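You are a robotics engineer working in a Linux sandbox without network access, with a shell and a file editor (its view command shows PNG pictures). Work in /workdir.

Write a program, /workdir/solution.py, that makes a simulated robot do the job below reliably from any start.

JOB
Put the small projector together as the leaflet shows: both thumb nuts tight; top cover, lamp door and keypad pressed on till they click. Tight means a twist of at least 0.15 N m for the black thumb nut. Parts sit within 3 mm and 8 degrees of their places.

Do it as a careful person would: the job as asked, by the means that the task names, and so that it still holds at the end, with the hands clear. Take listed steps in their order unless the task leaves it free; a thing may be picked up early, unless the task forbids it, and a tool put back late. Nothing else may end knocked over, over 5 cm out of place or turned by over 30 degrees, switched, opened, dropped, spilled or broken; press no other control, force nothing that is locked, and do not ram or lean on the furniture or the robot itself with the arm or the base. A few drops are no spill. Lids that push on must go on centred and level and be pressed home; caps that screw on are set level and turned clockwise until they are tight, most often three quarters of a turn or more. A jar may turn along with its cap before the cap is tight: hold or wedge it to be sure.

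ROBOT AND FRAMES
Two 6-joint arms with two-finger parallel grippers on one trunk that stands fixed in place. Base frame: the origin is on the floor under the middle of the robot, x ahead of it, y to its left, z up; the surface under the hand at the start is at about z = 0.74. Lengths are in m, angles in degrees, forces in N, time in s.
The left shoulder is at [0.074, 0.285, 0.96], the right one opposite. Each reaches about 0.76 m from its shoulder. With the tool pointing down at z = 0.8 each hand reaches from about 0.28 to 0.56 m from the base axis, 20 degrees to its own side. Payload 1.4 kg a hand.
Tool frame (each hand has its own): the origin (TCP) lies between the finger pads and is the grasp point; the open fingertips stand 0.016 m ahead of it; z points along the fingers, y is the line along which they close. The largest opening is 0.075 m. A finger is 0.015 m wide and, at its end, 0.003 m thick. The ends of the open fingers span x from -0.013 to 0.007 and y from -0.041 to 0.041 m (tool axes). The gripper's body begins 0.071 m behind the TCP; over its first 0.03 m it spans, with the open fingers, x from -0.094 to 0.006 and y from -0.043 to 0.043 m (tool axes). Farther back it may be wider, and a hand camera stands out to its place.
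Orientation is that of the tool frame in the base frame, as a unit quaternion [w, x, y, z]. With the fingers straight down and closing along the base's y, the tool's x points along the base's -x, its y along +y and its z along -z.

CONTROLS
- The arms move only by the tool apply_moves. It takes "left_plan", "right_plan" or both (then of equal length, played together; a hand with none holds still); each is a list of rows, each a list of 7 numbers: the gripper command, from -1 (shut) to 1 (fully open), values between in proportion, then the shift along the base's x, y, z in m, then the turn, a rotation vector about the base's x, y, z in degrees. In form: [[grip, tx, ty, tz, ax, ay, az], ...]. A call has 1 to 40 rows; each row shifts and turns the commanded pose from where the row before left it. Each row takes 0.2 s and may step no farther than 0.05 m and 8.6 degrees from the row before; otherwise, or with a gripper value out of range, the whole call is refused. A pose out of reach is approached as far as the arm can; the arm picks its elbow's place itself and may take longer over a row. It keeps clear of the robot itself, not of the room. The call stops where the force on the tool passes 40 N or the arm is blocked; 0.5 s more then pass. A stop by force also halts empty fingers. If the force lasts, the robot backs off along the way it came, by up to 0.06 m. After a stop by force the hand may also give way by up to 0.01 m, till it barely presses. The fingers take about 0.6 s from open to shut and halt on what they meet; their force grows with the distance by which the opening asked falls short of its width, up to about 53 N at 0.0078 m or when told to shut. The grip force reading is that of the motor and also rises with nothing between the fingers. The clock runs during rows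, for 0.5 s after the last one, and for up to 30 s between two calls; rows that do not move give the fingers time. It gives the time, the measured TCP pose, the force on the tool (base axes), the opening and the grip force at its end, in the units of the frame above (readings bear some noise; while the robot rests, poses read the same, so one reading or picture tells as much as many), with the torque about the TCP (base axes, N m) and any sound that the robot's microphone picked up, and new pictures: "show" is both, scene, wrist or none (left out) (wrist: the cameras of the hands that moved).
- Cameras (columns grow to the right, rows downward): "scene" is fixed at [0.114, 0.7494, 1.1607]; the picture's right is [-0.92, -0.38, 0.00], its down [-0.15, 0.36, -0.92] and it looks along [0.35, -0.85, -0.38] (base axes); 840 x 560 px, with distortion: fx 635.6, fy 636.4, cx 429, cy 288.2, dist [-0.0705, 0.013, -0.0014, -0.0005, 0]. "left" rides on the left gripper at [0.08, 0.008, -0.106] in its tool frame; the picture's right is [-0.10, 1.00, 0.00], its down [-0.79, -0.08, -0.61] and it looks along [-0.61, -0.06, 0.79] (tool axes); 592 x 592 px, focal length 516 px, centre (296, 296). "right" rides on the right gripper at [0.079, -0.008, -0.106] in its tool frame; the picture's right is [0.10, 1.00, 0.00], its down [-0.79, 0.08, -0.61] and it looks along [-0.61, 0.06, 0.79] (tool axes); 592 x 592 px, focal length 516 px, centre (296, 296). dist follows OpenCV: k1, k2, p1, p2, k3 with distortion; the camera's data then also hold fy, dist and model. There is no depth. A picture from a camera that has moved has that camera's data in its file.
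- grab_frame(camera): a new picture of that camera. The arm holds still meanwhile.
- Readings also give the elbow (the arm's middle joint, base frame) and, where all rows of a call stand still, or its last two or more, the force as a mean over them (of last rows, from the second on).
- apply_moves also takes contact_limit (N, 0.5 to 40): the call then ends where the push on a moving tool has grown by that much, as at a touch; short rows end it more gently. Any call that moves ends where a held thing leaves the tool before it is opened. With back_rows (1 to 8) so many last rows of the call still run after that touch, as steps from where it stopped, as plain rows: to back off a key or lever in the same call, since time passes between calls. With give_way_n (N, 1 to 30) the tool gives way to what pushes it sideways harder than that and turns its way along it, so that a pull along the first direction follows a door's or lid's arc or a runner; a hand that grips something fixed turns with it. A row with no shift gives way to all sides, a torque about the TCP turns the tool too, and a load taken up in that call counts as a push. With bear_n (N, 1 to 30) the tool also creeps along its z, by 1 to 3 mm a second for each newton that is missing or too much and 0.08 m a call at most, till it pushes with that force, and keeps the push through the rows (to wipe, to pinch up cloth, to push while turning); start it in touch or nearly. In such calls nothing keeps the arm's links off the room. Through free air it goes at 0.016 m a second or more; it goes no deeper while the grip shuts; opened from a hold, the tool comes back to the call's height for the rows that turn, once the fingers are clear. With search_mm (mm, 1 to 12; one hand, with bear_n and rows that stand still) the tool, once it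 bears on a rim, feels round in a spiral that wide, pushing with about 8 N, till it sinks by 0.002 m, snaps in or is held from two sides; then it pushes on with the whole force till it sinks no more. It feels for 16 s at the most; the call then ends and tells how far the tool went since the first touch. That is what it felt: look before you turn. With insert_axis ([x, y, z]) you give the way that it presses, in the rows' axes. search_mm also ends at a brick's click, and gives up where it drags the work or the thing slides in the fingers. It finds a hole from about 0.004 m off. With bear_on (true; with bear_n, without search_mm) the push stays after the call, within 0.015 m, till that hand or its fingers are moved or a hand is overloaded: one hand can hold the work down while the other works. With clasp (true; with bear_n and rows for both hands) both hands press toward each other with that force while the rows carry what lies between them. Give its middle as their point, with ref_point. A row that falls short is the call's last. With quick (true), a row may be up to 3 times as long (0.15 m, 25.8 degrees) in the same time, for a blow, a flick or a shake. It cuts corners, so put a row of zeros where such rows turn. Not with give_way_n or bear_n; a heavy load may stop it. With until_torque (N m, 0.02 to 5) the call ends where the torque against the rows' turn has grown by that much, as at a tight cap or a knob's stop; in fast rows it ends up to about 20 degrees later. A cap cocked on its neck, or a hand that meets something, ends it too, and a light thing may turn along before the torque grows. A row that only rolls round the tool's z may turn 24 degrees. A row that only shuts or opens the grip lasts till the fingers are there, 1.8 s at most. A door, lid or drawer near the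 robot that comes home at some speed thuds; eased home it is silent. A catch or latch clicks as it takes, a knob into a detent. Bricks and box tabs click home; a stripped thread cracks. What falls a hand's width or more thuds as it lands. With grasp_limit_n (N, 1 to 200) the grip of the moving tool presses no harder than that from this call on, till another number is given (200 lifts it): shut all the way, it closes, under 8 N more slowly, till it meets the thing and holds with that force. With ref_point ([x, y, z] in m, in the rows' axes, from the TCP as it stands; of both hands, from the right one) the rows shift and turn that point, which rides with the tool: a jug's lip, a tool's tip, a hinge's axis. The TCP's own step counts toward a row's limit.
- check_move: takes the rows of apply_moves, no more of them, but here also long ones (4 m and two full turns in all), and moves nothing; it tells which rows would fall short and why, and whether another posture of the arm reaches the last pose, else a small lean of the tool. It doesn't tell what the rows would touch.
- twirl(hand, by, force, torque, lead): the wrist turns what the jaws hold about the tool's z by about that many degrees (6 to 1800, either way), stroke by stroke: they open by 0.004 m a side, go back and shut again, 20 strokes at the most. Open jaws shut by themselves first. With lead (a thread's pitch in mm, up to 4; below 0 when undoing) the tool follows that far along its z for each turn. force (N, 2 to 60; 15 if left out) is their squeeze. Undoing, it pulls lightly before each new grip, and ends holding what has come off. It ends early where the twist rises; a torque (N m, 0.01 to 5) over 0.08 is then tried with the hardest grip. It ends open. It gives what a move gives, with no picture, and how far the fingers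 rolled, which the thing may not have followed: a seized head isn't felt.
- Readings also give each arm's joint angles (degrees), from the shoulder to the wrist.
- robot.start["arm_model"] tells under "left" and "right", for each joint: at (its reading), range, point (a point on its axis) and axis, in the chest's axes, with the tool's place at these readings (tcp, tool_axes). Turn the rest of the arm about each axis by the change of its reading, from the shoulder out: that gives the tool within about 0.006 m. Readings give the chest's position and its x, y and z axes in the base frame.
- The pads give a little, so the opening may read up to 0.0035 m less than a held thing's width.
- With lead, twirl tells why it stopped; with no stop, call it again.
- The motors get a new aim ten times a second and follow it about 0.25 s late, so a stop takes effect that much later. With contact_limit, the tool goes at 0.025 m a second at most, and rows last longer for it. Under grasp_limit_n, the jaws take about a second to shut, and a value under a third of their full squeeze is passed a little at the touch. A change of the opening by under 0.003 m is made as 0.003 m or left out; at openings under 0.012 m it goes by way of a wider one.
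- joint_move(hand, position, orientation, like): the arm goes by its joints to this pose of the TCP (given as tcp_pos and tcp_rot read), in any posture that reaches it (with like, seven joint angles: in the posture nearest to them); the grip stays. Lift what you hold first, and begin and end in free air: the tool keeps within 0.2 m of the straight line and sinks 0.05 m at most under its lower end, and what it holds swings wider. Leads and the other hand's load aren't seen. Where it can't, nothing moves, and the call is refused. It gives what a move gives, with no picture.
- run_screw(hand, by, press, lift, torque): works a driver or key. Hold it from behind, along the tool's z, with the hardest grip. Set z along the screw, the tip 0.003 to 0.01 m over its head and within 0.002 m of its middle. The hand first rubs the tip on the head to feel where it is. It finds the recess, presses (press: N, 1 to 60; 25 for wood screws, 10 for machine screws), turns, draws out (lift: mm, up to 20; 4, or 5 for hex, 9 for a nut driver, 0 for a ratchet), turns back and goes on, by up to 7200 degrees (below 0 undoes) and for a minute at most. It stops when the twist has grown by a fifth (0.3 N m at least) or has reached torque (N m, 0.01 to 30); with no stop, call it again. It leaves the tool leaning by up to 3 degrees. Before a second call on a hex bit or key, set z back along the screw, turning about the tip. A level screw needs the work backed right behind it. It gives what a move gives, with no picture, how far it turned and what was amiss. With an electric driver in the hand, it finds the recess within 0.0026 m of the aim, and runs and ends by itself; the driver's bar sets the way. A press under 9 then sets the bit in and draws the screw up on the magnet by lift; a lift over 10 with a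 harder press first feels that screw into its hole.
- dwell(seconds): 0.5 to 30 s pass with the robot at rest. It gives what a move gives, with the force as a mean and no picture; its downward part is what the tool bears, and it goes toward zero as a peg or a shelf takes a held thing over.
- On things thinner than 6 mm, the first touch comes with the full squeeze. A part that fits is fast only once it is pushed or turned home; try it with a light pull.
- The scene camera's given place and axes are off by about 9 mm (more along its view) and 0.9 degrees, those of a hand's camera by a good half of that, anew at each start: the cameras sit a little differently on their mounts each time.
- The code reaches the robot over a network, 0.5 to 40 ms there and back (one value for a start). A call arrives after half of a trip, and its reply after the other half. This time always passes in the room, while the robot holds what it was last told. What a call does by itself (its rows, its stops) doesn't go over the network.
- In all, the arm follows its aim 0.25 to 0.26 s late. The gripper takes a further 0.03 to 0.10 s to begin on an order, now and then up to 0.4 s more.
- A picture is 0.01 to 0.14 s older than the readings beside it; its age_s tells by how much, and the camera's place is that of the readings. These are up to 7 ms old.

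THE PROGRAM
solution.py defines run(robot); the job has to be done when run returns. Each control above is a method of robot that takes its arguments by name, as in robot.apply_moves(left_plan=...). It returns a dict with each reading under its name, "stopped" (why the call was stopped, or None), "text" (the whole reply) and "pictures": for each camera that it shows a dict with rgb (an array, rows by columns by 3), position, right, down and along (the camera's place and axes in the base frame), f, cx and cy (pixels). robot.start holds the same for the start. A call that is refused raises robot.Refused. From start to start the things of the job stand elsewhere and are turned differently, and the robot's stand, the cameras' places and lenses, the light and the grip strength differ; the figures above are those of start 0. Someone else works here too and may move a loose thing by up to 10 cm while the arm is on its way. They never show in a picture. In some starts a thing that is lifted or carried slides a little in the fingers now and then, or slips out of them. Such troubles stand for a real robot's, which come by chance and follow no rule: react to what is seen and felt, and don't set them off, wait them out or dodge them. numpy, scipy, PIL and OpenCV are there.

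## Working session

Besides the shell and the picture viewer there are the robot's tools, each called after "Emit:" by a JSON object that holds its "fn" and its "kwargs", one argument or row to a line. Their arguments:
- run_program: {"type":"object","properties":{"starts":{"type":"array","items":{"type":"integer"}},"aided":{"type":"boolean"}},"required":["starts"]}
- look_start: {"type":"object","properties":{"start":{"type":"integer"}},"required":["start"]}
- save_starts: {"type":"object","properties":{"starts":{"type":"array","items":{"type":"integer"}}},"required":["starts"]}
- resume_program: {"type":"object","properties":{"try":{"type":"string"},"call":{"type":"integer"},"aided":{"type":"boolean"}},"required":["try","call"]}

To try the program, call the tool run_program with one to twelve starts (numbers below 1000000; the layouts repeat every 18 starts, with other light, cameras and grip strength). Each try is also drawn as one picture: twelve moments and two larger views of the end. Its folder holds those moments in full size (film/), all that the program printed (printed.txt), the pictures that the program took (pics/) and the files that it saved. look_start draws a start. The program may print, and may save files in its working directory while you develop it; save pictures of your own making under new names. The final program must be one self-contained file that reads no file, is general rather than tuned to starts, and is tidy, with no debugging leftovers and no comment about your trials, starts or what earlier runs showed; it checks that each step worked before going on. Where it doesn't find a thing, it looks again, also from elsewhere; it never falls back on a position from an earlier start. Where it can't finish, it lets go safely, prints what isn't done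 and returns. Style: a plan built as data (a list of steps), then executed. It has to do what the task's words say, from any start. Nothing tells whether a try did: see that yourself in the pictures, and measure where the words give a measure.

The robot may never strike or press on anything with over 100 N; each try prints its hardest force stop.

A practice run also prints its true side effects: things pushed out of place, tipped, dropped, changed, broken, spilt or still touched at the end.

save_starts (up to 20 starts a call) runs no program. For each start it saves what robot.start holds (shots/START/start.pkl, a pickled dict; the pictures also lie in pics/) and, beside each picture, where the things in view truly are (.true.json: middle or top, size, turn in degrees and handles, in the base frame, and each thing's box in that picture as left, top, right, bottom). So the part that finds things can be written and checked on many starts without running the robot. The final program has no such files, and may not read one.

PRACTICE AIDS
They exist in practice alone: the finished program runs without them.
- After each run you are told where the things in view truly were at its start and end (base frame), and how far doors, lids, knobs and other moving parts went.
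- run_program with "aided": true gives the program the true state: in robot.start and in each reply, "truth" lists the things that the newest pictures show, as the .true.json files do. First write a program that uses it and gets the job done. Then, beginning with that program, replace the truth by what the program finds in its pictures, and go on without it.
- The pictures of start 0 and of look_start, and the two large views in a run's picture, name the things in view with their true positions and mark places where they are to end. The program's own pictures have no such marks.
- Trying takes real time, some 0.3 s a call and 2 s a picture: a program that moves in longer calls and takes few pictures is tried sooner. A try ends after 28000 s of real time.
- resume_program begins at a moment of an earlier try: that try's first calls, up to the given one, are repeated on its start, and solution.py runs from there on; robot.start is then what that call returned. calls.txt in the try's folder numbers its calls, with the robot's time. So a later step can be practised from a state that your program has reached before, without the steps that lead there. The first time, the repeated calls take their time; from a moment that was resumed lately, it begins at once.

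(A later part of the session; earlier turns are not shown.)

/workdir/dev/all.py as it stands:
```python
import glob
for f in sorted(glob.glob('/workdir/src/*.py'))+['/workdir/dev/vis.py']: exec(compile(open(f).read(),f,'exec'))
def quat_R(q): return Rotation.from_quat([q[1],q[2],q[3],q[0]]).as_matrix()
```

View /workdir/v/s.jpg

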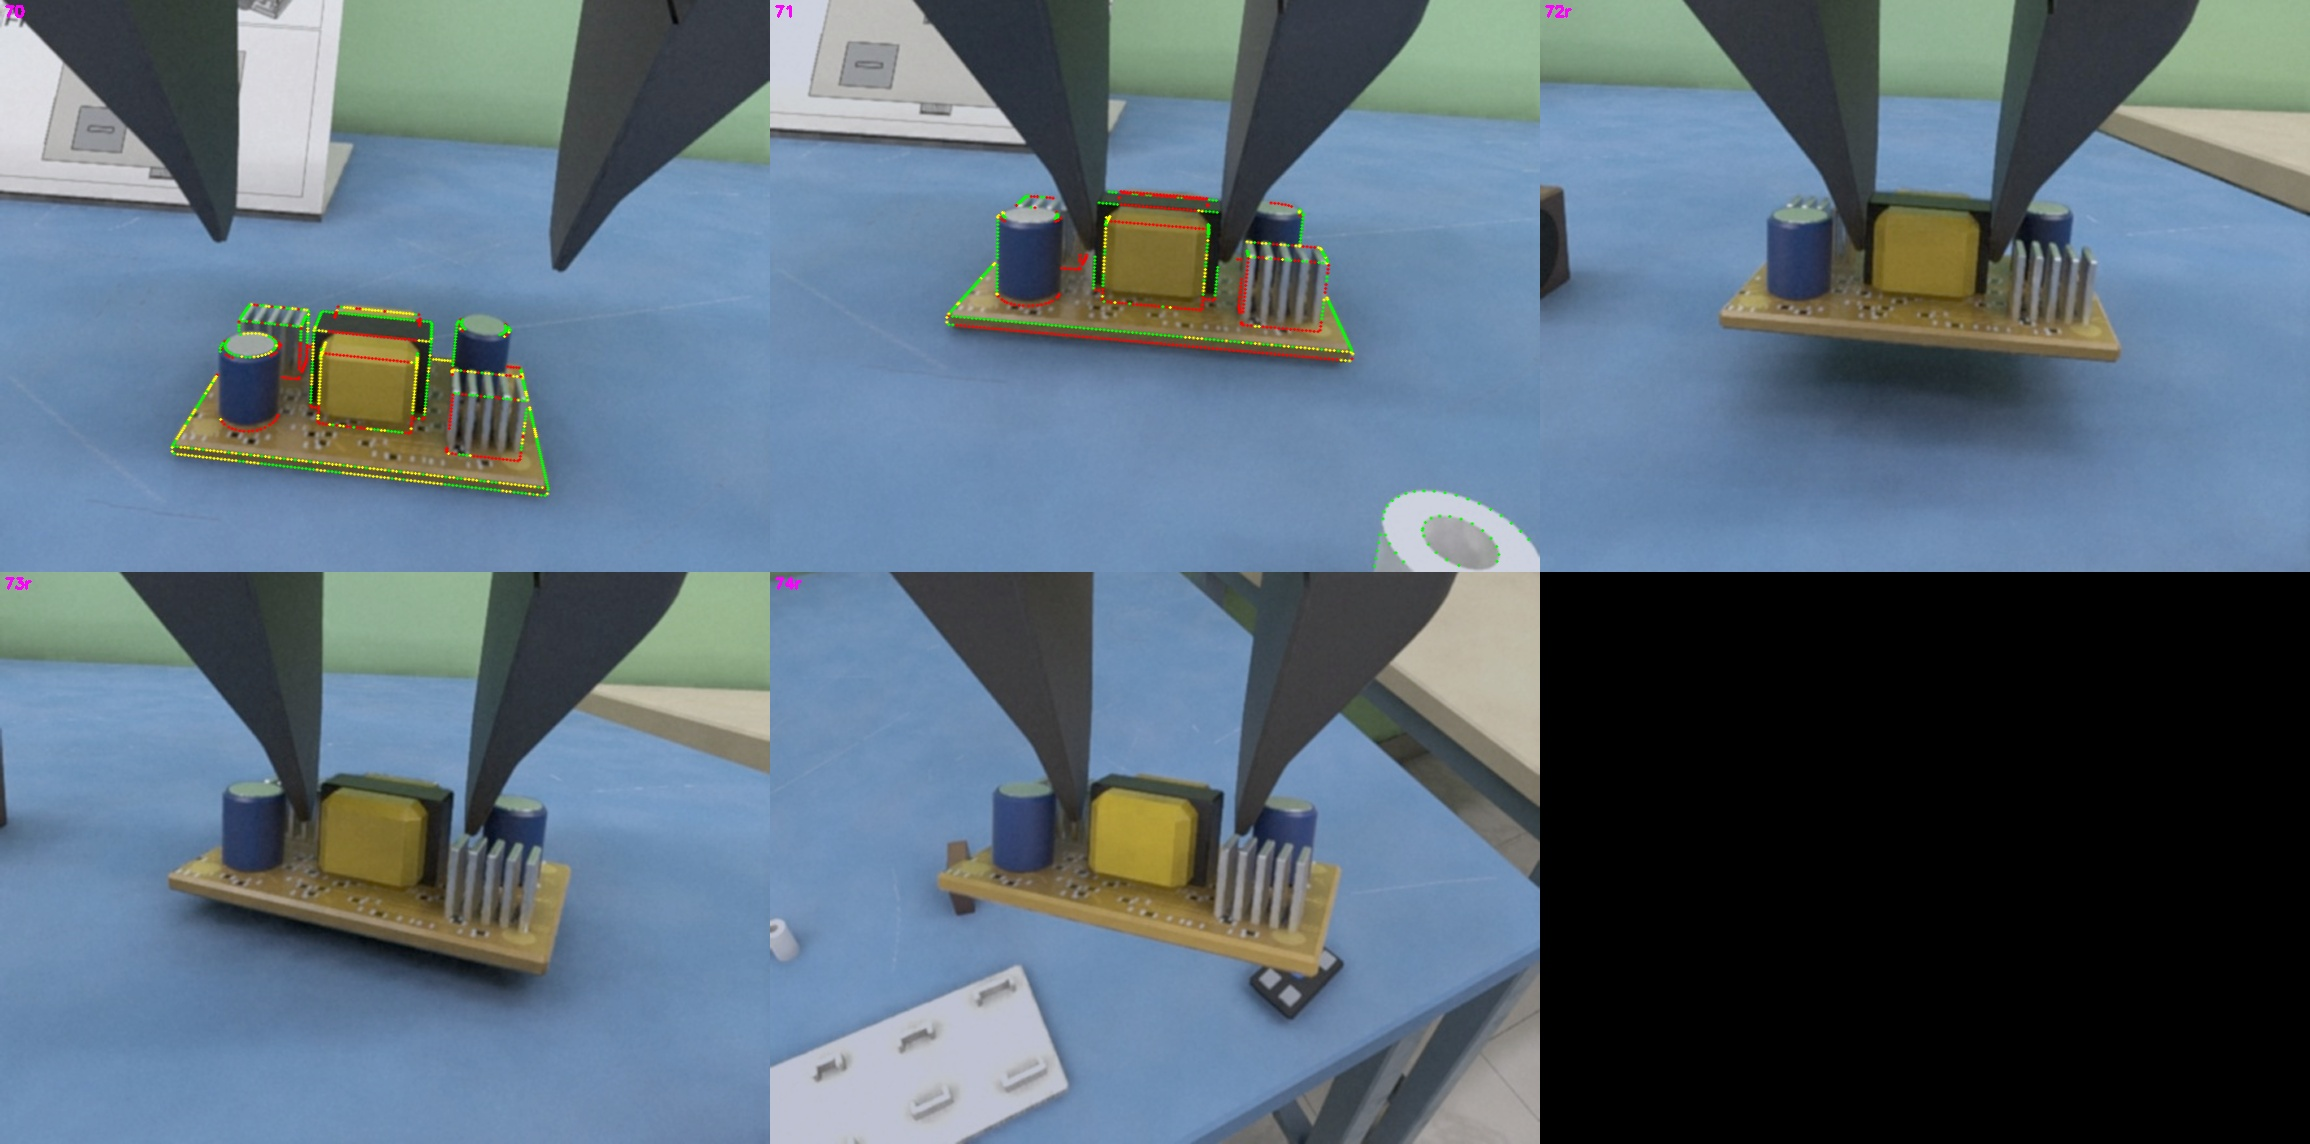

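```bash
cd /workdir && awk '/STEP 18/{f=1} /STEP 20/{f=0} f' runs/034_start36/trace.txt | cut -c1-170 | head -70
```

```text
1101.1 STEP 18 put on the top cover call 718
1101.1   PICK cover left at [454.8 190.7] tilt 10 w 27 
1108.5     see#129 case 0.97/105 d2.1,0.1 | cover 0.93/422 d1.0,0.1 | door 0.78/71 d1.0,0.1 | keypad 1.00/58 d0.3,0.1
1112.2     settled [-0.2  0.   0.3 -0.1  0.   0.2] 4s
1113.1     descended [ 0.  -0.1 -0.7 -0.1 -0.1  0.2]
1114.0     closed 26.6 53.5
1115.0     see#130 cover 0.92/367 d0.6,0.3 | door 0.83/135 d0.1,0.0
1115.0   INSERT cover left tilt 10
1120.2     see#131 cover 0.91/380 s28 d2.7,2.4 | case 0.93/162 d1.6,0.2 | holder 0.99/160 d1.5,0.1 | keypad 0.84/225 d0.9,0.1 | nut 2 0.81/66 d0.7,0.2
1127.0     settled [ -0.6 -14.9  -6.6  -2.9  -0.1  -1.6] 5s
1127.0     see#132 cover 0.71/348 s30 d2.4,2.9 | case 0.04/38 d0.0,0.0 REJ | keypad 0.85/391 s11 d2.9,0.2
1135.1     settled [0.3 6.2 2.1 1.2 0.2 1.6] 8s
1137.1     felt False [ 1.  -3.7  4.3 -1.1 -0.  -1.1] [1.3, -3.3, 6.6] z 819.2
1140.6     see#133 cover 0.61/375 s10 d7.4,6.5 | holder 0.91/269 s11 d4.0,0.3 | keypad 0.82/375 d0.7,0.1
1140.6     NOT SEATED [-1.8  7.   2.5 -5.2 -0.2 -3.7]
1140.6   PICK cover right at [411.2 -81.7] tilt -10 w 27 
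1154.7     see#134 cover 0.51/283 d4.4,1.9 | keypad 0.90/366 d1.6,0.1
1161.2     settled [-0.   0.   0.9  0.   0.1 -0.1] 6s
1162.3     descended [-0.3 -0.6 -0.8 -0.1  0.2 -0.2]
1163.2     closed 26.2 53.0
1164.6     see#135 cover 0.53/224 d1.4,0.6 | case 0.22/59 d0.9,0.2 REJ | keypad 0.93/386 d1.7,0.1
1164.6   INSERT cover right tilt -10
1168.1     see#136 cover 0.45/231 d0.3,0.1 | case 0.63/170 s21 d2.3,2.6 | keypad 0.81/235 d1.4,0.1 | nut 1 0.30/80 d1.9,0.0 REJ
1174.6     settled [ 1.9  2.   3.3  0.7 -0.6  0.1] 5s
1174.6     see#137 cover 0.44/232 d0.3,0.2 | keypad 0.90/355 d0.6,0.1
1182.9     settled [ 0.2  0.   0.9 -0.1 -0.3 -0.2] 8s
1184.4     felt False [-0.2  0.5  7.5  0.   0.1  0.2] [2.6, 3.6, 5.3] z 822.4
1187.7     see#138 cover 0.90/275 s21 d15.2,8.4 | keypad 0.90/350 d0.4,0.0
1187.7     NOT SEATED [-4.7 -1.2 12.8 -4.2  7.   1.8]
1187.7   PICK cover right at [421.5 -87. ] tilt -7 w 27 
1190.5     see#139 cover 0.96/322 d1.9,0.2 | keypad 0.91/384 d1.1,0.1
1197.2     settled [-0.2 -0.8 -1.1 -0.2  0.3 -0. ] 7s
1199.1     descended [ 0.1 -1.5 -0.3 -0.1  0.3 -0.3]
1200.0     closed 26.6 53.6
1201.3     see#140 cover 0.75/231 d1.5,0.2 | case 0.02/51 d0.0,0.0 REJ | keypad 0.91/365 d1.4,0.1 | nut 2 0.00/27 d0.0,0.0 REJ
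1201.3   INSERT cover right tilt 0
1207.6   FORGET case
1207.6     see#141 cover 0.60/217 d0.1,0.0 | case 0.41/230 d0.4,0.3 REJ | case~ 0.41/230 d0.8,0.4 REJ | keypad 0.64/40 d0.2,0.0 | nut 2 0.00/43 d0.0,0.0 REJ
1207.6   TROUBLE the bottom case is not where it was
1207.6   RECOVER case
1208.5   FIND case ['case']
1219.7     scan#142 left nut 1:1.8 filter:2.8 ballast:1.2 cover:2.8 lamp:2.3 wheel:1.7 video:2.3 fan:2.0 nut 2:1.9 keypad:2.1 optics:1.7 case:1.8 holder:1.9 | missing 0
1226.2     see#143 cover 0.62/243 d0.2,0.1
1226.2   INSERT cover right tilt -0
1232.5     see#144 cover 0.69/239 d0.2,0.1 | case 0.94/217 d1.2,0.1 | keypad 0.79/233 d0.1,0.0 | nut 2 0.89/42 d0.2,0.1
1237.3     settled [-0.2 -0.8 -0.1 -0.1  0.3 -0.1] 3s
1237.3     see#145 cover 0.85/241 d0.2,0.0 | keypad 0.90/316 d0.8,0.1
1240.7     settled [0.2 0.2 1.1 0.2 0.1 0.1] 3s
1242.2     felt True [-0.3 -0.5  1.7  0.1 -0.   0.1] [3.9, 4.8, 2.3] z 814.5
1246.1     see#146 cover 0.89/344 d2.5,0.6 | keypad 0.90/316 d0.4,0.0
1246.1     seated [-0.7  0.   2.3 -0.2  0.6 -0. ]
1246.1 STEP 19 press the top cover home call 820
1248.9     see#147 cover 0.97/399 d1.0,0.2 | keypad 0.79/199 d0.8,0.1
1252.5     settled [-0.4 -0.2  0.1  0.2  0.1 -0. ] 4s
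1255.3       ! apply_moves {} {'heard': 'snap'}
1257.3     pushed True [-2.2  0.5 -0.8 -0.2  0.5  0.2]
1259.2     see#148 cover 0.95/367 d1.4,0.3 | keypad 0.87/197 d0.3,0.0
```

```bash
cd /workdir && awk '/STEP 18/{f=1} /STEP 20/{f=0} f' runs/034_start38/trace.txt | grep -v "settled\|descended" | cut -c1-150 | head -130
```

```text
1319.1 STEP 18 put on the top cover call 899
1323.7     scan#150 left door:2.6 cover:2.8 keypad:2.3 | missing 0
1326.1     scan#151 left cover:2.8 | missing 0
1326.1   PICK cover left at [690.1 131.9] tilt 32 w 33 
1329.6     see#152 cover 0.85/611 d2.4,0.3
1338.3     closed 32.5 49.8
1339.4     see#153 cover 0.83/583 s8 d3.4,0.6
1339.4   SET cover [496. 312.] -105 lean 0
1343.9     see#154 cover 0.78/584 d0.2,0.1
1351.6     see#155 cover 0.79/656 d2.1,0.2
1351.6   PICK cover left at [497.1 313.2] tilt 10 w 27 
1357.1     see#156 cover 0.88/405 d3.2,0.1
1365.4     closed 26.7 49.6
1366.3     see#157 cover 0.89/404 d1.8,0.2
1366.3   INSERT cover left tilt 10
1377.1     see#158 cover 0.78/398 d0.0,0.0 | case 0.40/110 d0.4,0.0 REJ | case~ 0.42/99 d2.2,0.0 REJ
1377.1   TROUBLE the bottom case is not where it was
1377.1   RECOVER case
1377.1   FORGET case
1378.1   FIND case ['case']
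1389.2     scan#159 right nut 1:1.8 ballast:1.4 blower:2.8 lamp:2.3 wheel:2.4 keypad:2.3 speaker:1.5 video:1.6 filter:2.1 nut 2:1.9 optics:2.0 case:1.
1395.9     see#160 cover 0.74/405 d0.0,0.0
1395.9   INSERT cover left tilt 10
1405.6     see#161 cover 0.81/416 d0.0,0.0 | case 0.33/151 d0.9,0.1 REJ | case~ 0.40/176 d5.4,1.5 REJ
1405.6   TROUBLE the bottom case is not where it was
1405.6   RECOVER case
1405.6   FORGET case
1406.5   FIND case ['case']
1417.7     scan#162 right nut 1:1.8 ballast:1.4 blower:2.8 lamp:2.3 wheel:2.4 keypad:2.3 speaker:1.5 video:1.6 filter:2.1 nut 2:1.9 optics:2.0 case:1.
1424.4     see#163 cover 0.76/426 d0.1,0.0
1424.4   INSERT cover left tilt 14
1431.2     see#164 cover 0.44/436 d0.6,0.7 | case 0.93/135 d1.4,0.3 | holder 0.86/381 d0.7,0.2
1437.7     see#165 cover 0.54/393 s14 d1.3,1.5 | holder 0.49/107 s16 d5.5,0.4
1447.7     felt False [ 0.8 -5.9  6.7 -1.4 -0.7 -1. ] [-0.5, -0.2, 5.9] z 820.4
1451.2     see#166 cover 0.93/319 s29 d12.8,14.9 | holder 0.97/224 d2.3,0.2 | nut 2 0.01/35 d0.7,0.2 REJ
1451.2     NOT SEATED [ -4.5   6.3   8.5 -10.   10.9   1.6]
1451.2   PICK cover right at [451.4 -85.9] tilt -11 w 27 
1465.8     see#167 cover 0.91/347 d2.8,0.2 | door 0.94/317 d1.0,0.1 | keypad 0.89/345 d0.3,0.1 | nut 2 0.00/45 d0.0,0.0 REJ
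1471.6     closed 26.7 48.8
1473.1     see#168 cover 0.90/227 d1.8,0.7 | case 0.01/88 d0.6,0.0 REJ | case~ 0.71/79 s38 d31.2,1.4 REJ | door 0.84/200 d0.6,0.1 | nut 2 0.00/63 d0.0
1473.1   INSERT cover right tilt 1
1477.9     see#169 cover 0.84/233 d0.1,0.1 | case 0.87/107 s24 d7.5,0.4 | door 0.93/200 d2.3,0.2
1484.1     see#170 cover 0.88/235 s9 d1.4,1.7 | case 0.04/30 d0.0,0.0 REJ | door 0.93/323 d0.5,0.1
1493.6     felt False [ 2.7  1.  10.6  0.4 -0.6  0.1] [-0.4, 0.9, 11.3] z 823.5
1497.1     see#171 cover 0.97/230 s43 d15.9,14.2 REJ | cover~ 0.97/229 s20 d15.6,13.9 | door 0.84/239 d1.4,0.1 | keypad 0.83/183 d0.3,0.1
1497.1     NOT SEATED [ 0.  13.5  4.2 -9.5  9.9  1.9]
1497.1   PICK cover right at [448.8 -80.5] tilt -10 w 27 
1500.5     see#172 case 0.13/40 d0.5,0.2 REJ | cover 0.96/319 s8 d6.0,1.7 | door 0.93/324 d0.9,0.1 | keypad 0.89/340 d0.4,0.1 | nut 2 0.00/25 d0.0,0.0
1509.5     closed 26.7 50.6
1510.8     see#173 cover 0.83/232 d2.2,0.4 | case 0.05/29 d0.5,0.1 REJ | door 0.91/141 d2.5,0.2 | nut 2 0.01/82 d0.1,0.0 REJ
1510.8   INSERT cover right tilt 0
1514.7     see#174 cover 0.79/233 d0.2,0.1 | case 0.79/110 d2.9,0.1 | door 0.93/200 d0.6,0.1 | keypad 0.88/25 d0.3,0.0 | nut 1 0.02/26 d0.1,0.0 REJ
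1521.2     see#175 cover 0.86/233 s12 d1.7,2.1 | door 0.95/296 d0.5,0.0
1530.6     felt False [ 1.6  1.3 10.2  0.7 -0.7 -0.2] [1.4, 2.6, 12.6] z 821.6
1533.9     see#176 cover 0.67/273 s21 d9.1,12.7 | door 0.94/401 d1.3,0.1 | keypad 0.84/187 d0.2,0.0 | nut 2 0.02/47 d0.9,0.1 REJ
1533.9     NOT SEATED [ -0.6   7.5   2.  -10.2   7.6   0.2]
1533.9   PICK cover right at [455.4 -81. ] tilt -8 w 27 
1536.8     see#177 cover 0.66/320 d1.9,1.1 | door 0.85/374 d1.2,0.1 | keypad 0.91/331 d0.5,0.1 | nut 2 0.00/59 d0.0,0.0 REJ
1542.5     closed 26.9 50.3
1544.0     see#178 cover 0.83/222 s31 d6.1,3.6 | case 0.08/74 d3.2,0.3 REJ | case~ 0.07/57 d3.2,1.9 REJ | door 0.93/199 d1.0,0.1 | nut 2 0.01/50 d0.2,
1544.0   INSERT cover right tilt 4
1548.5     see#179 cover 0.74/224 d0.5,0.2 | case 0.64/237 d2.4,0.1 | door 0.97/46 d1.1,0.1 | keypad 0.60/67 d0.4,0.0 | nut 2 0.01/35 d0.3,0.0 REJ
1554.8     see#180 cover 0.76/234 s12 d1.5,1.5 | case 0.04/52 d0.6,0.0 REJ | door 0.94/248 d0.4,0.0
1564.2     felt False [ 2.2  1.4 10.5  0.6 -0.3  0.2] [2.8, 2.4, 12.2] z 817.8
1568.2     see#181 cover 0.57/256 s23 d11.2,11.0 | door 0.92/338 d0.5,0.0 | keypad 0.73/92 d0.1,0.0
1568.2     NOT SEATED [ -1.    8.4   3.1 -11.    1.5   0. ]
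1568.2   PICK cover right at [453.8 -82.1] tilt -2 w 27 
1571.2     see#182 cover 0.67/342 s21 d7.5,5.8 | door 0.96/494 d1.7,0.2 | keypad 0.87/329 d0.9,0.1
1579.1     closed 26.7 49.9
1580.4     see#183 cover 0.75/227 d2.2,2.1 | case 0.01/37 d0.3,0.0 REJ | door 0.93/159 d1.6,0.1 | nut 2 0.00/66 d0.0,0.0 REJ
1580.4   INSERT cover right tilt 2
1584.7     see#184 cover 0.57/236 d0.6,0.2 | case 0.66/226 d2.6,0.2 | door 0.96/69 d1.1,0.1 | keypad 0.85/33 d0.6,0.1 | nut 1 0.10/43 d0.1,0.0 REJ
1591.5     see#185 cover 0.65/234 d0.1,0.1 | case 0.05/45 d0.5,0.0 REJ | door 0.95/255 d0.8,0.1
1601.0     felt False [ 1.   2.4 10.   0.5 -0.2 -0. ] [4.3, 4.2, 13.0] z 821.9
1606.3     see#186 cover 0.05/273 s19 d8.2,10.7 REJ | cover~ 0.55/263 s16 d19.6,8.1 | door 0.88/314 d0.1,0.0 | keypad 0.73/36 d0.2,0.0
1606.3     NOT SEATED [ 2.7 18.6  2.5 -7.9  1.5  0.6]
1606.3   PICK cover right at [444.9 -77. ] tilt -2 w 27 
1609.3     see#187 case 0.36/31 d2.3,0.3 REJ | cover 0.70/285 s17 d8.9,3.8 | door 0.94/517 s14 d3.2,0.3 | keypad 0.87/238 d0.7,0.1
1615.0     closed 26.7 49.7
1616.3     see#188 cover 0.65/237 d1.7,1.5 | door 0.94/132 d0.9,0.1 | nut 2 0.00/74 d0.1,0.0 REJ
1616.3   INSERT cover right tilt 1
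1619.9     see#189 cover 0.58/244 d0.1,0.1 | case 0.72/145 d2.0,0.3 | door 0.95/150 d0.4,0.0 | nut 1 0.04/74 d0.0,0.0 REJ
1626.3     see#190 cover 0.66/239 d0.1,0.1 | door 0.94/284 d0.6,0.1
1635.8     felt False [ 2.1  0.3 11.1  0.4 -0.3  0.1] [1.9, 2.3, 11.6] z 825.4
1639.1     see#191 cover 0.76/213 s16 d8.1,10.9 | door 0.89/303 d1.1,0.1 | keypad 0.81/162 d0.3,0.0
1639.1     NOT SEATED [-0.2  6.4  1.9 -9.7  4.2  2.3]
1639.1   PICK cover right at [456.8 -81.1] tilt -5 w 27 
1642.0     see#192 cover 0.64/297 s9 d3.7,1.8 | door 0.87/390 d1.5,0.2 | keypad 0.89/293 d0.3,0.1
1647.6     closed 26.9 48.1
1650.2     see#193 cover 0.57/230 s18 d1.7,3.5 | case 0.02/59 d0.6,0.1 REJ | door 0.93/132 d0.2,0.1 | nut 2 0.00/68 d0.3,0.0 REJ
1650.2   INSERT cover right tilt 3
1654.5     see#194 cover 0.54/238 d0.8,0.6 | case 0.65/221 d1.7,0.1 | door 0.95/48 d0.5,0.1 | keypad 0.62/46 d0.1,0.0 | nut 2 0.00/25 d0.0,0.0 REJ
1661.0     see#195 cover 0.69/233 d0.4,0.3 | case 0.02/49 d0.1,0.0 REJ | door 0.94/255 d0.4,0.0
1670.5     felt False [ 1.8  1.  10.9  0.7 -0.4  0.3] [1.9, 1.4, 13.2] z 819.0
1673.8     see#196 cover 0.19/270 s15 d6.5,10.1 REJ | cover~ 0.67/247 s19 d19.2,11.1 | door 0.93/437 d0.4,0.0 | keypad 0.74/122 d0.2,0.0
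1673.8     NOT SEATED [ -4.   17.2   0.7 -10.8   2.8   0.1]
1673.8   PICK cover right at [446.4 -85.6] tilt -3 w 27 
1677.0     see#197 cover 0.63/319 s20 d6.1,3.0 | door 0.94/476 s13 d3.0,0.3 | keypad 0.86/238 d0.3,0.1
1682.9     closed 26.9 49.9
1684.2     see#198 cover 0.54/225 s14 d3.7,2.1 | door 0.97/94 d1.4,0.1 | nut 2 0.04/91 d1.8,0.1 REJ
1684.2   INSERT cover right tilt 2
1688.5     see#199 cover 0.55/231 d1.1,0.9 | case 0.80/123 d1.8,0.2 | door 0.98/146 d1.1,0.1
1694.9     see#200 cover 0.62/230 d1.0,0.5 | case 0.02/41 d0.2,0.0 REJ | door 0.93/219 d0.2,0.0
1704.3     felt False [ 1.8  0.3 10.3  0.1 -0.5  0.3] [-0.5, -0.5, 10.0] z 817.6
1709.7     see#201 cover 0.19/275 s17 d7.2,10.3 REJ | cover~ 0.63/260 s21 d20.3,11.2 | door 0.87/383 d0.2,0.0 | keypad 0.76/135 d0.2,0.0
1709.7     NOT SEATED [ -4.1  18.9   1.  -11.    1.8   0.4]
1709.7   PICK cover right at [444.6 -84.9] tilt -2 w 27 
1713.1     see#202 case 0.06/44 d1.0,0.1 REJ | cover 0.62/360 s21 d7.6,4.2 | door 0.95/494 d2.1,0.3 | keypad 0.84/216 d0.2,0.0
1718.8     closed 26.7 49.7
1720.2     see#203 cover 0.63/228 d1.7,1.6 | door 0.97/87 d2.1,0.2 | nut 2 0.00/77 d1.3,0.1 REJ
1720.2   INSERT cover right tilt 2
1723.6     see#204 cover 0.60/239 d0.4,0.4 | case 0.73/133 d1.3,0.3 | door 0.98/148 d0.8,0.1 | nut 1 0.11/58 d0.6,0.0 REJ
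1730.1     see#205 cover 0.67/237 d0.1,0.0 | case 0.04/29 d0.2,0.0 REJ | door 0.92/234 d0.6,0.0
1739.6     felt False [ 2.5  1.1 10.9  0.3 -0.5  0.1] [-2.3, -1.5, 11.1] z 821.0
1743.2     see#206 cover 0.08/258 s22 d11.5,9.4 REJ | cover~ 0.49/237 s13 d19.9,4.4 | door 0.84/240 d0.7,0.1
1743.2     NOT SEATED [-0.4 18.3  2.7 -4.   0.9  1. ]
1743.2   PICK cover right at [445.2 -80.6] tilt -1 w 27 
1746.0     see#207 case 0.19/28 d2.3,0.2 REJ | cover 0.73/230 s22 d9.2,6.9 | door 0.94/525 s13 d3.1,0.3 | keypad 0.86/241 d0.9,0.1
1754.4     closed 0.0 1.5
1754.4   TROUBLE the top cover is not where it was
1754.4   RECOVER cover
1754.4   FORGET cover
1757.2   FIND case ['cover']
1761.4     RUMMAGED cover 2.85 [464.5 -77.9 773.5] lean 15
1761.4     scan#208 right mains:2.1 spacer 1:1.8 ballast:1.4 blower:2.8 wheel:2.4 speaker:1.5 video:1.6 filter:2.1 optics:2.0 nut 1:1.8 case:1.9 door:
1768.3     scan#209 right mains:2.1 spacer 1:1.8 ballast:1.4 blower:2.8 wheel:2.4 speaker:1.5 video:1.6 filter:2.1 optics:2.0 nut 1:1.8 case:1.9 space
1768.3   PICK cover right at [464.  -78.1] tilt 2 w 17 
1773.2     see#210 case 0.37/49 d2.2,0.5 REJ | cover 0.95/360 d0.9,0.1 | holder 0.93/36 d1.4,0.2
1782.4     closed 16.8 41.3
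1784.0     see#211 cover 0.77/286 d0.4,0.5 | case 0.19/102 d1.7,0.4 REJ | holder 0.87/144 d1.4,0.1
```

```bash
cd /workdir && python dev/show.py 34.38 157 158 161 163 164 165 166 168 169 170 171 184 -c=4 -z=0.8 "-box=(0,0,592,500)"
```

```text
(no output)
```

View /workdir/v/s.jpg

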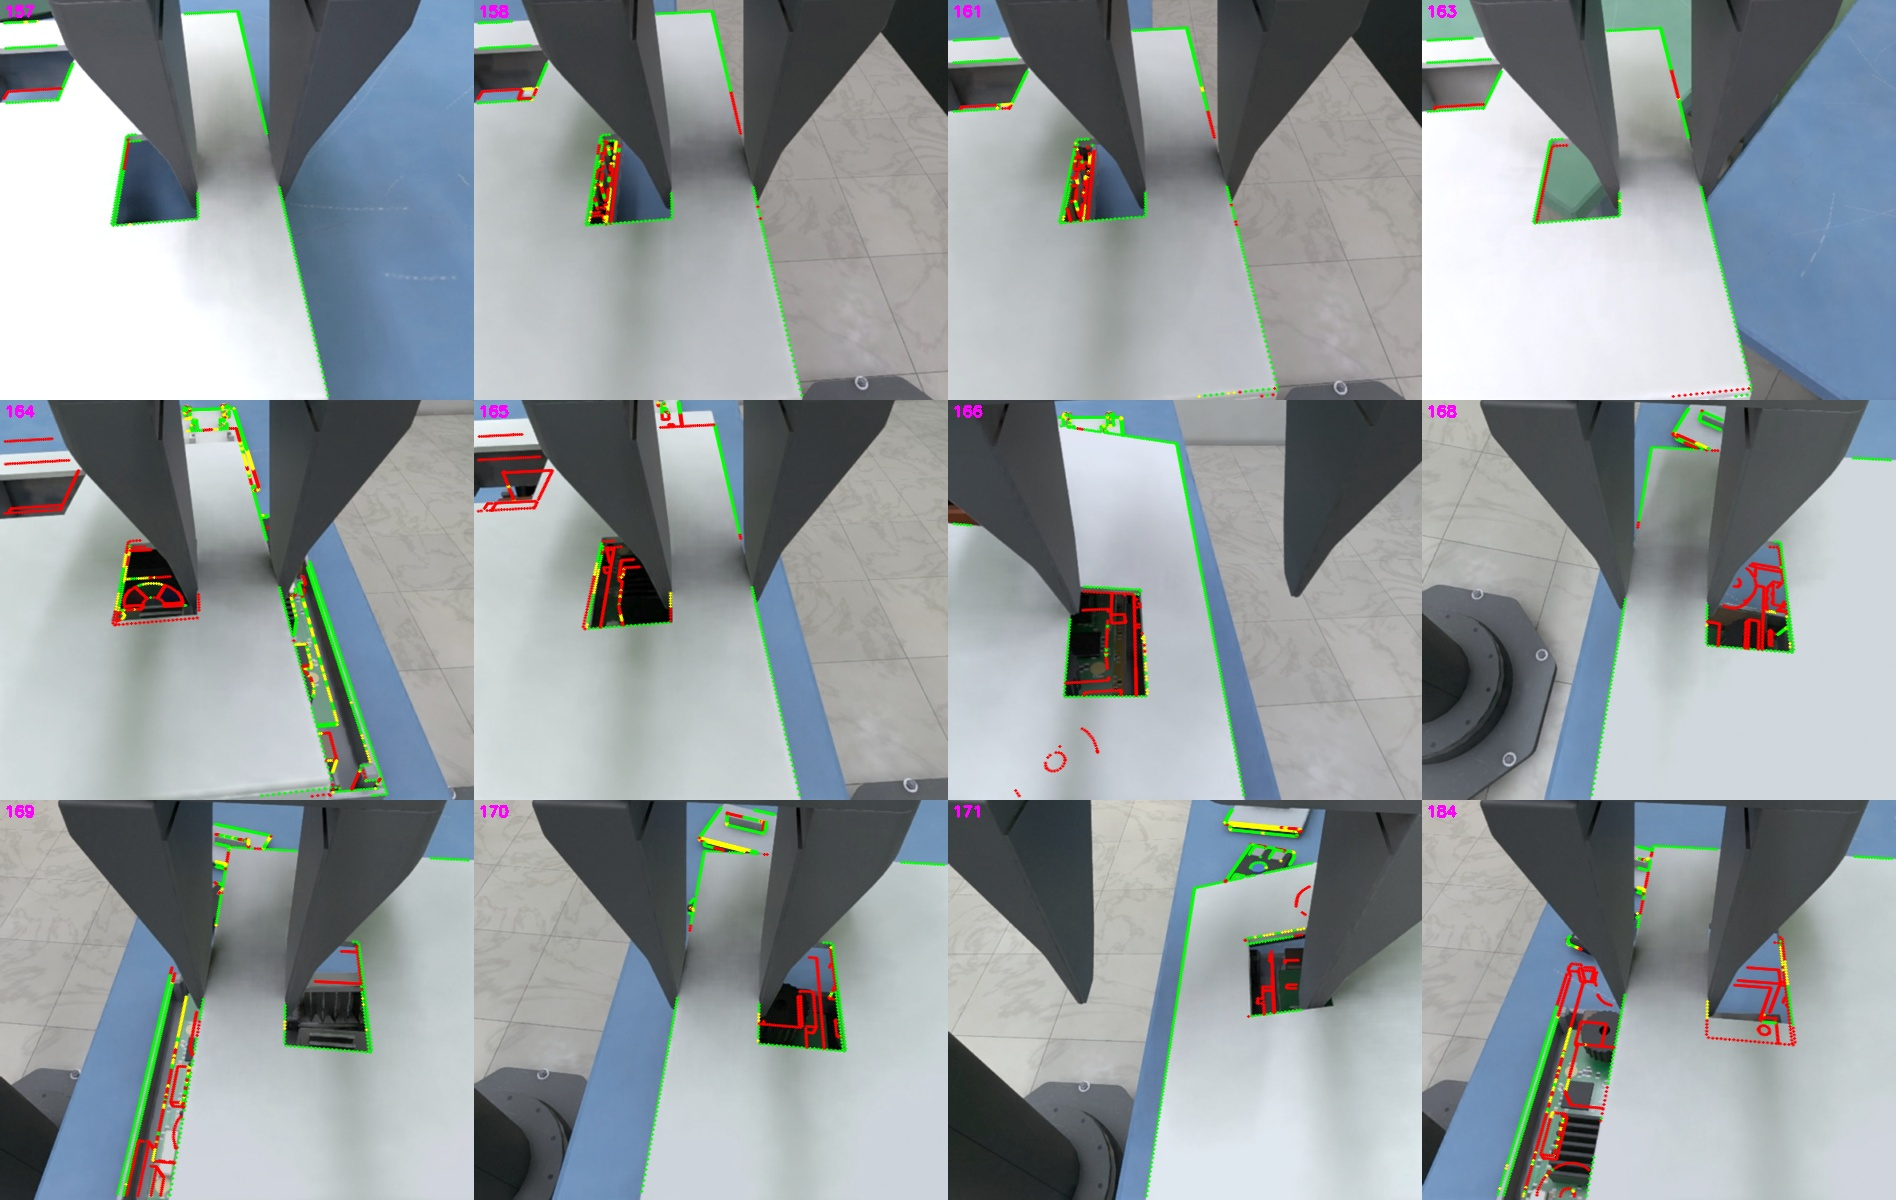

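```bash
cd /workdir && for d in runs/025_* runs/028_* runs/030_* runs/034_*; do echo -n "${d#runs/}: "; awk '/STEP 18/{f=1} /STEP 19/{f=0} f' $d/trace.txt | awk '/PICK cover/{p=$4" t"$(NF-2)" w"$NF} /INSERT/{i=1;s=""} i&&/see#/&&!n{n=1; s=$0; sub(/.*see#[0-9]+ /,"",s); split(s,a,"|"); s=a[1] "|" a[2]} /felt/{f=$0; sub(/.*felt /,"",f); sub(/\].*/,"]",f)} /seated|SEATED/{sub(/^ *[0-9.]+ +/,""); print p, s, f, $0; exit}'; echo; done | grep -v "^$" | cut -c1-220
```

```text
025_start1: right t-20 w27 cover 0.61/238 d0.1,0.1 | case 0.95/178 d1.9,0.3  True [-1.8 -0.9  1.5  0.   0.4 -0.1] seated [-1.5  1.6  2.   1.   0.6  0.2]
025_start14: 
025_start3: left t10 w53 cover 0.90/438 d0.1,0.1 | case 0.86/34 s14 d5.9,0.4  True [ 0.3  1.1  3.   0.3 -0.1  0.1] seated [ 0.2 -0.   2.7  0.2  0.1  0. ]
025_start6: left t-10 w17 cover 0.83/225 d0.3,0.2 | case 0.91/147 d2.0,0.2  True [ 0.3 -0.5  1.6 -0.   0.2  0.1] seated [-0.8 -0.6  0.9 -0.4  1.  -0.2]
028_start11: left t10 w53 cover 0.89/417 d0.1,0.1 | case 0.82/66 d1.3,0.1  True [ 0.9 -0.4  1.5 -0.2  0.1 -0. ] seated [-0.3  0.1  2.3 -0.   0.1  0.1]
028_start12: left t-0 w27 cover 0.91/327 d0.1,0.1 | case 0.96/139 d1.5,0.1  True [ 0.4 -0.3  1.9 -0.   0.4 -0. ] seated [-0.3 -0.9  2.6  0.1 -0.4 -0.3]
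028_start7: left t-10 w17 cover 0.79/284 d0.0,0.2 | case 0.87/151 d1.4,0.4  True [-0.3  0.4  0.9  0.2  0.4  0.2] seated [-0.2  0.   1.5  0.1  0.3  0.3]
028_start9: right t0 w27 cover 0.96/217 d0.2,0.2 | case 0.99/134 d0.4,0.1  True [ 0.4 -0.5  1.4 -0.3 -0.3 -0.1] seated [ 0.4 -0.4  1.5 -0.  -0.3 -0. ]
030_start29: 
030_start31: right t-10 w27 cover 0.65/237 d0.2,0.1 | case 0.97/266 d0.7,0.1  True [ 0.3  0.4  2.1  0.3 -0.   0.1] seated [-0.2 -0.7  1.7  0.5  0.6  0.3]
030_start33: right t0 w27 cover 0.70/238 d0.3,0.0 | case 0.95/180 d0.9,0.1  True [-0.3  0.2  1.3 -0.1  0.1  0.1] seated [-0.8  0.2  1.6  0.2  0.6  0.1]
030_start44: right t-0 w27 cover 0.64/267 d0.1,0.0 | case 0.96/115 d0.9,0.4  True [-0.2 -0.3  1.2  0.1 -0.2  0.1] seated [ 0.3 -0.2  1.5  0.  -0.4  0.1]
034_start34: 
034_start35: left t18 w27 cover 0.93/443 d0.2,0.1 | case 0.89/137 d1.4,0.1  True [-0.5 -0.   0.8  0.   0.2 -0.1] seated [-0.2  0.6  1.3  0.1 -0.2 -0.2]
034_start36: left t10 w27 cover 0.91/380 s28 d2.7,2.4 | case 0.93/162 d1.6,0.2  False [ 1.  -3.7  4.3 -1.1 -0.  -1.1] NOT SEATED [-1.8  7.   2.5 -5.2 -0.2 -3.7]
034_start38: left t10 w27  False [ 0.8 -5.9  6.7 -1.4 -0.7 -1. ] NOT SEATED [ -4.5   6.3   8.5 -10.   10.9   1.6]
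034_start40: left t18 w27 cover 0.85/507 d0.0,0.0 | case 0.96/152 d1.5,0.4  True [-0.8 -0.1 -0.3  0.3  0.1 -0.2] seated [-0.9  0.1  0.8 -0.  -0.3 -0.1]
034_start41: left t0 w17 cover 0.85/239 d0.0,0.0 | case 0.78/264 d1.3,0.1  True [ 0.1 -0.5  0.9 -0.2  0.1 -0. ] seated [ 0.3  0.2  1.2 -0.1 -0.5 -0.3]
034_start46: left t10 w27 cover 0.95/329 d0.3,0.1 | case 0.95/141 d1.2,0.1  True [-0.6 -1.1  1.8  0.  -0.1 -0.5] seated [-0.4 -0.4  1.8 -0.1 -0.  -0.2]
034_start47: 
```

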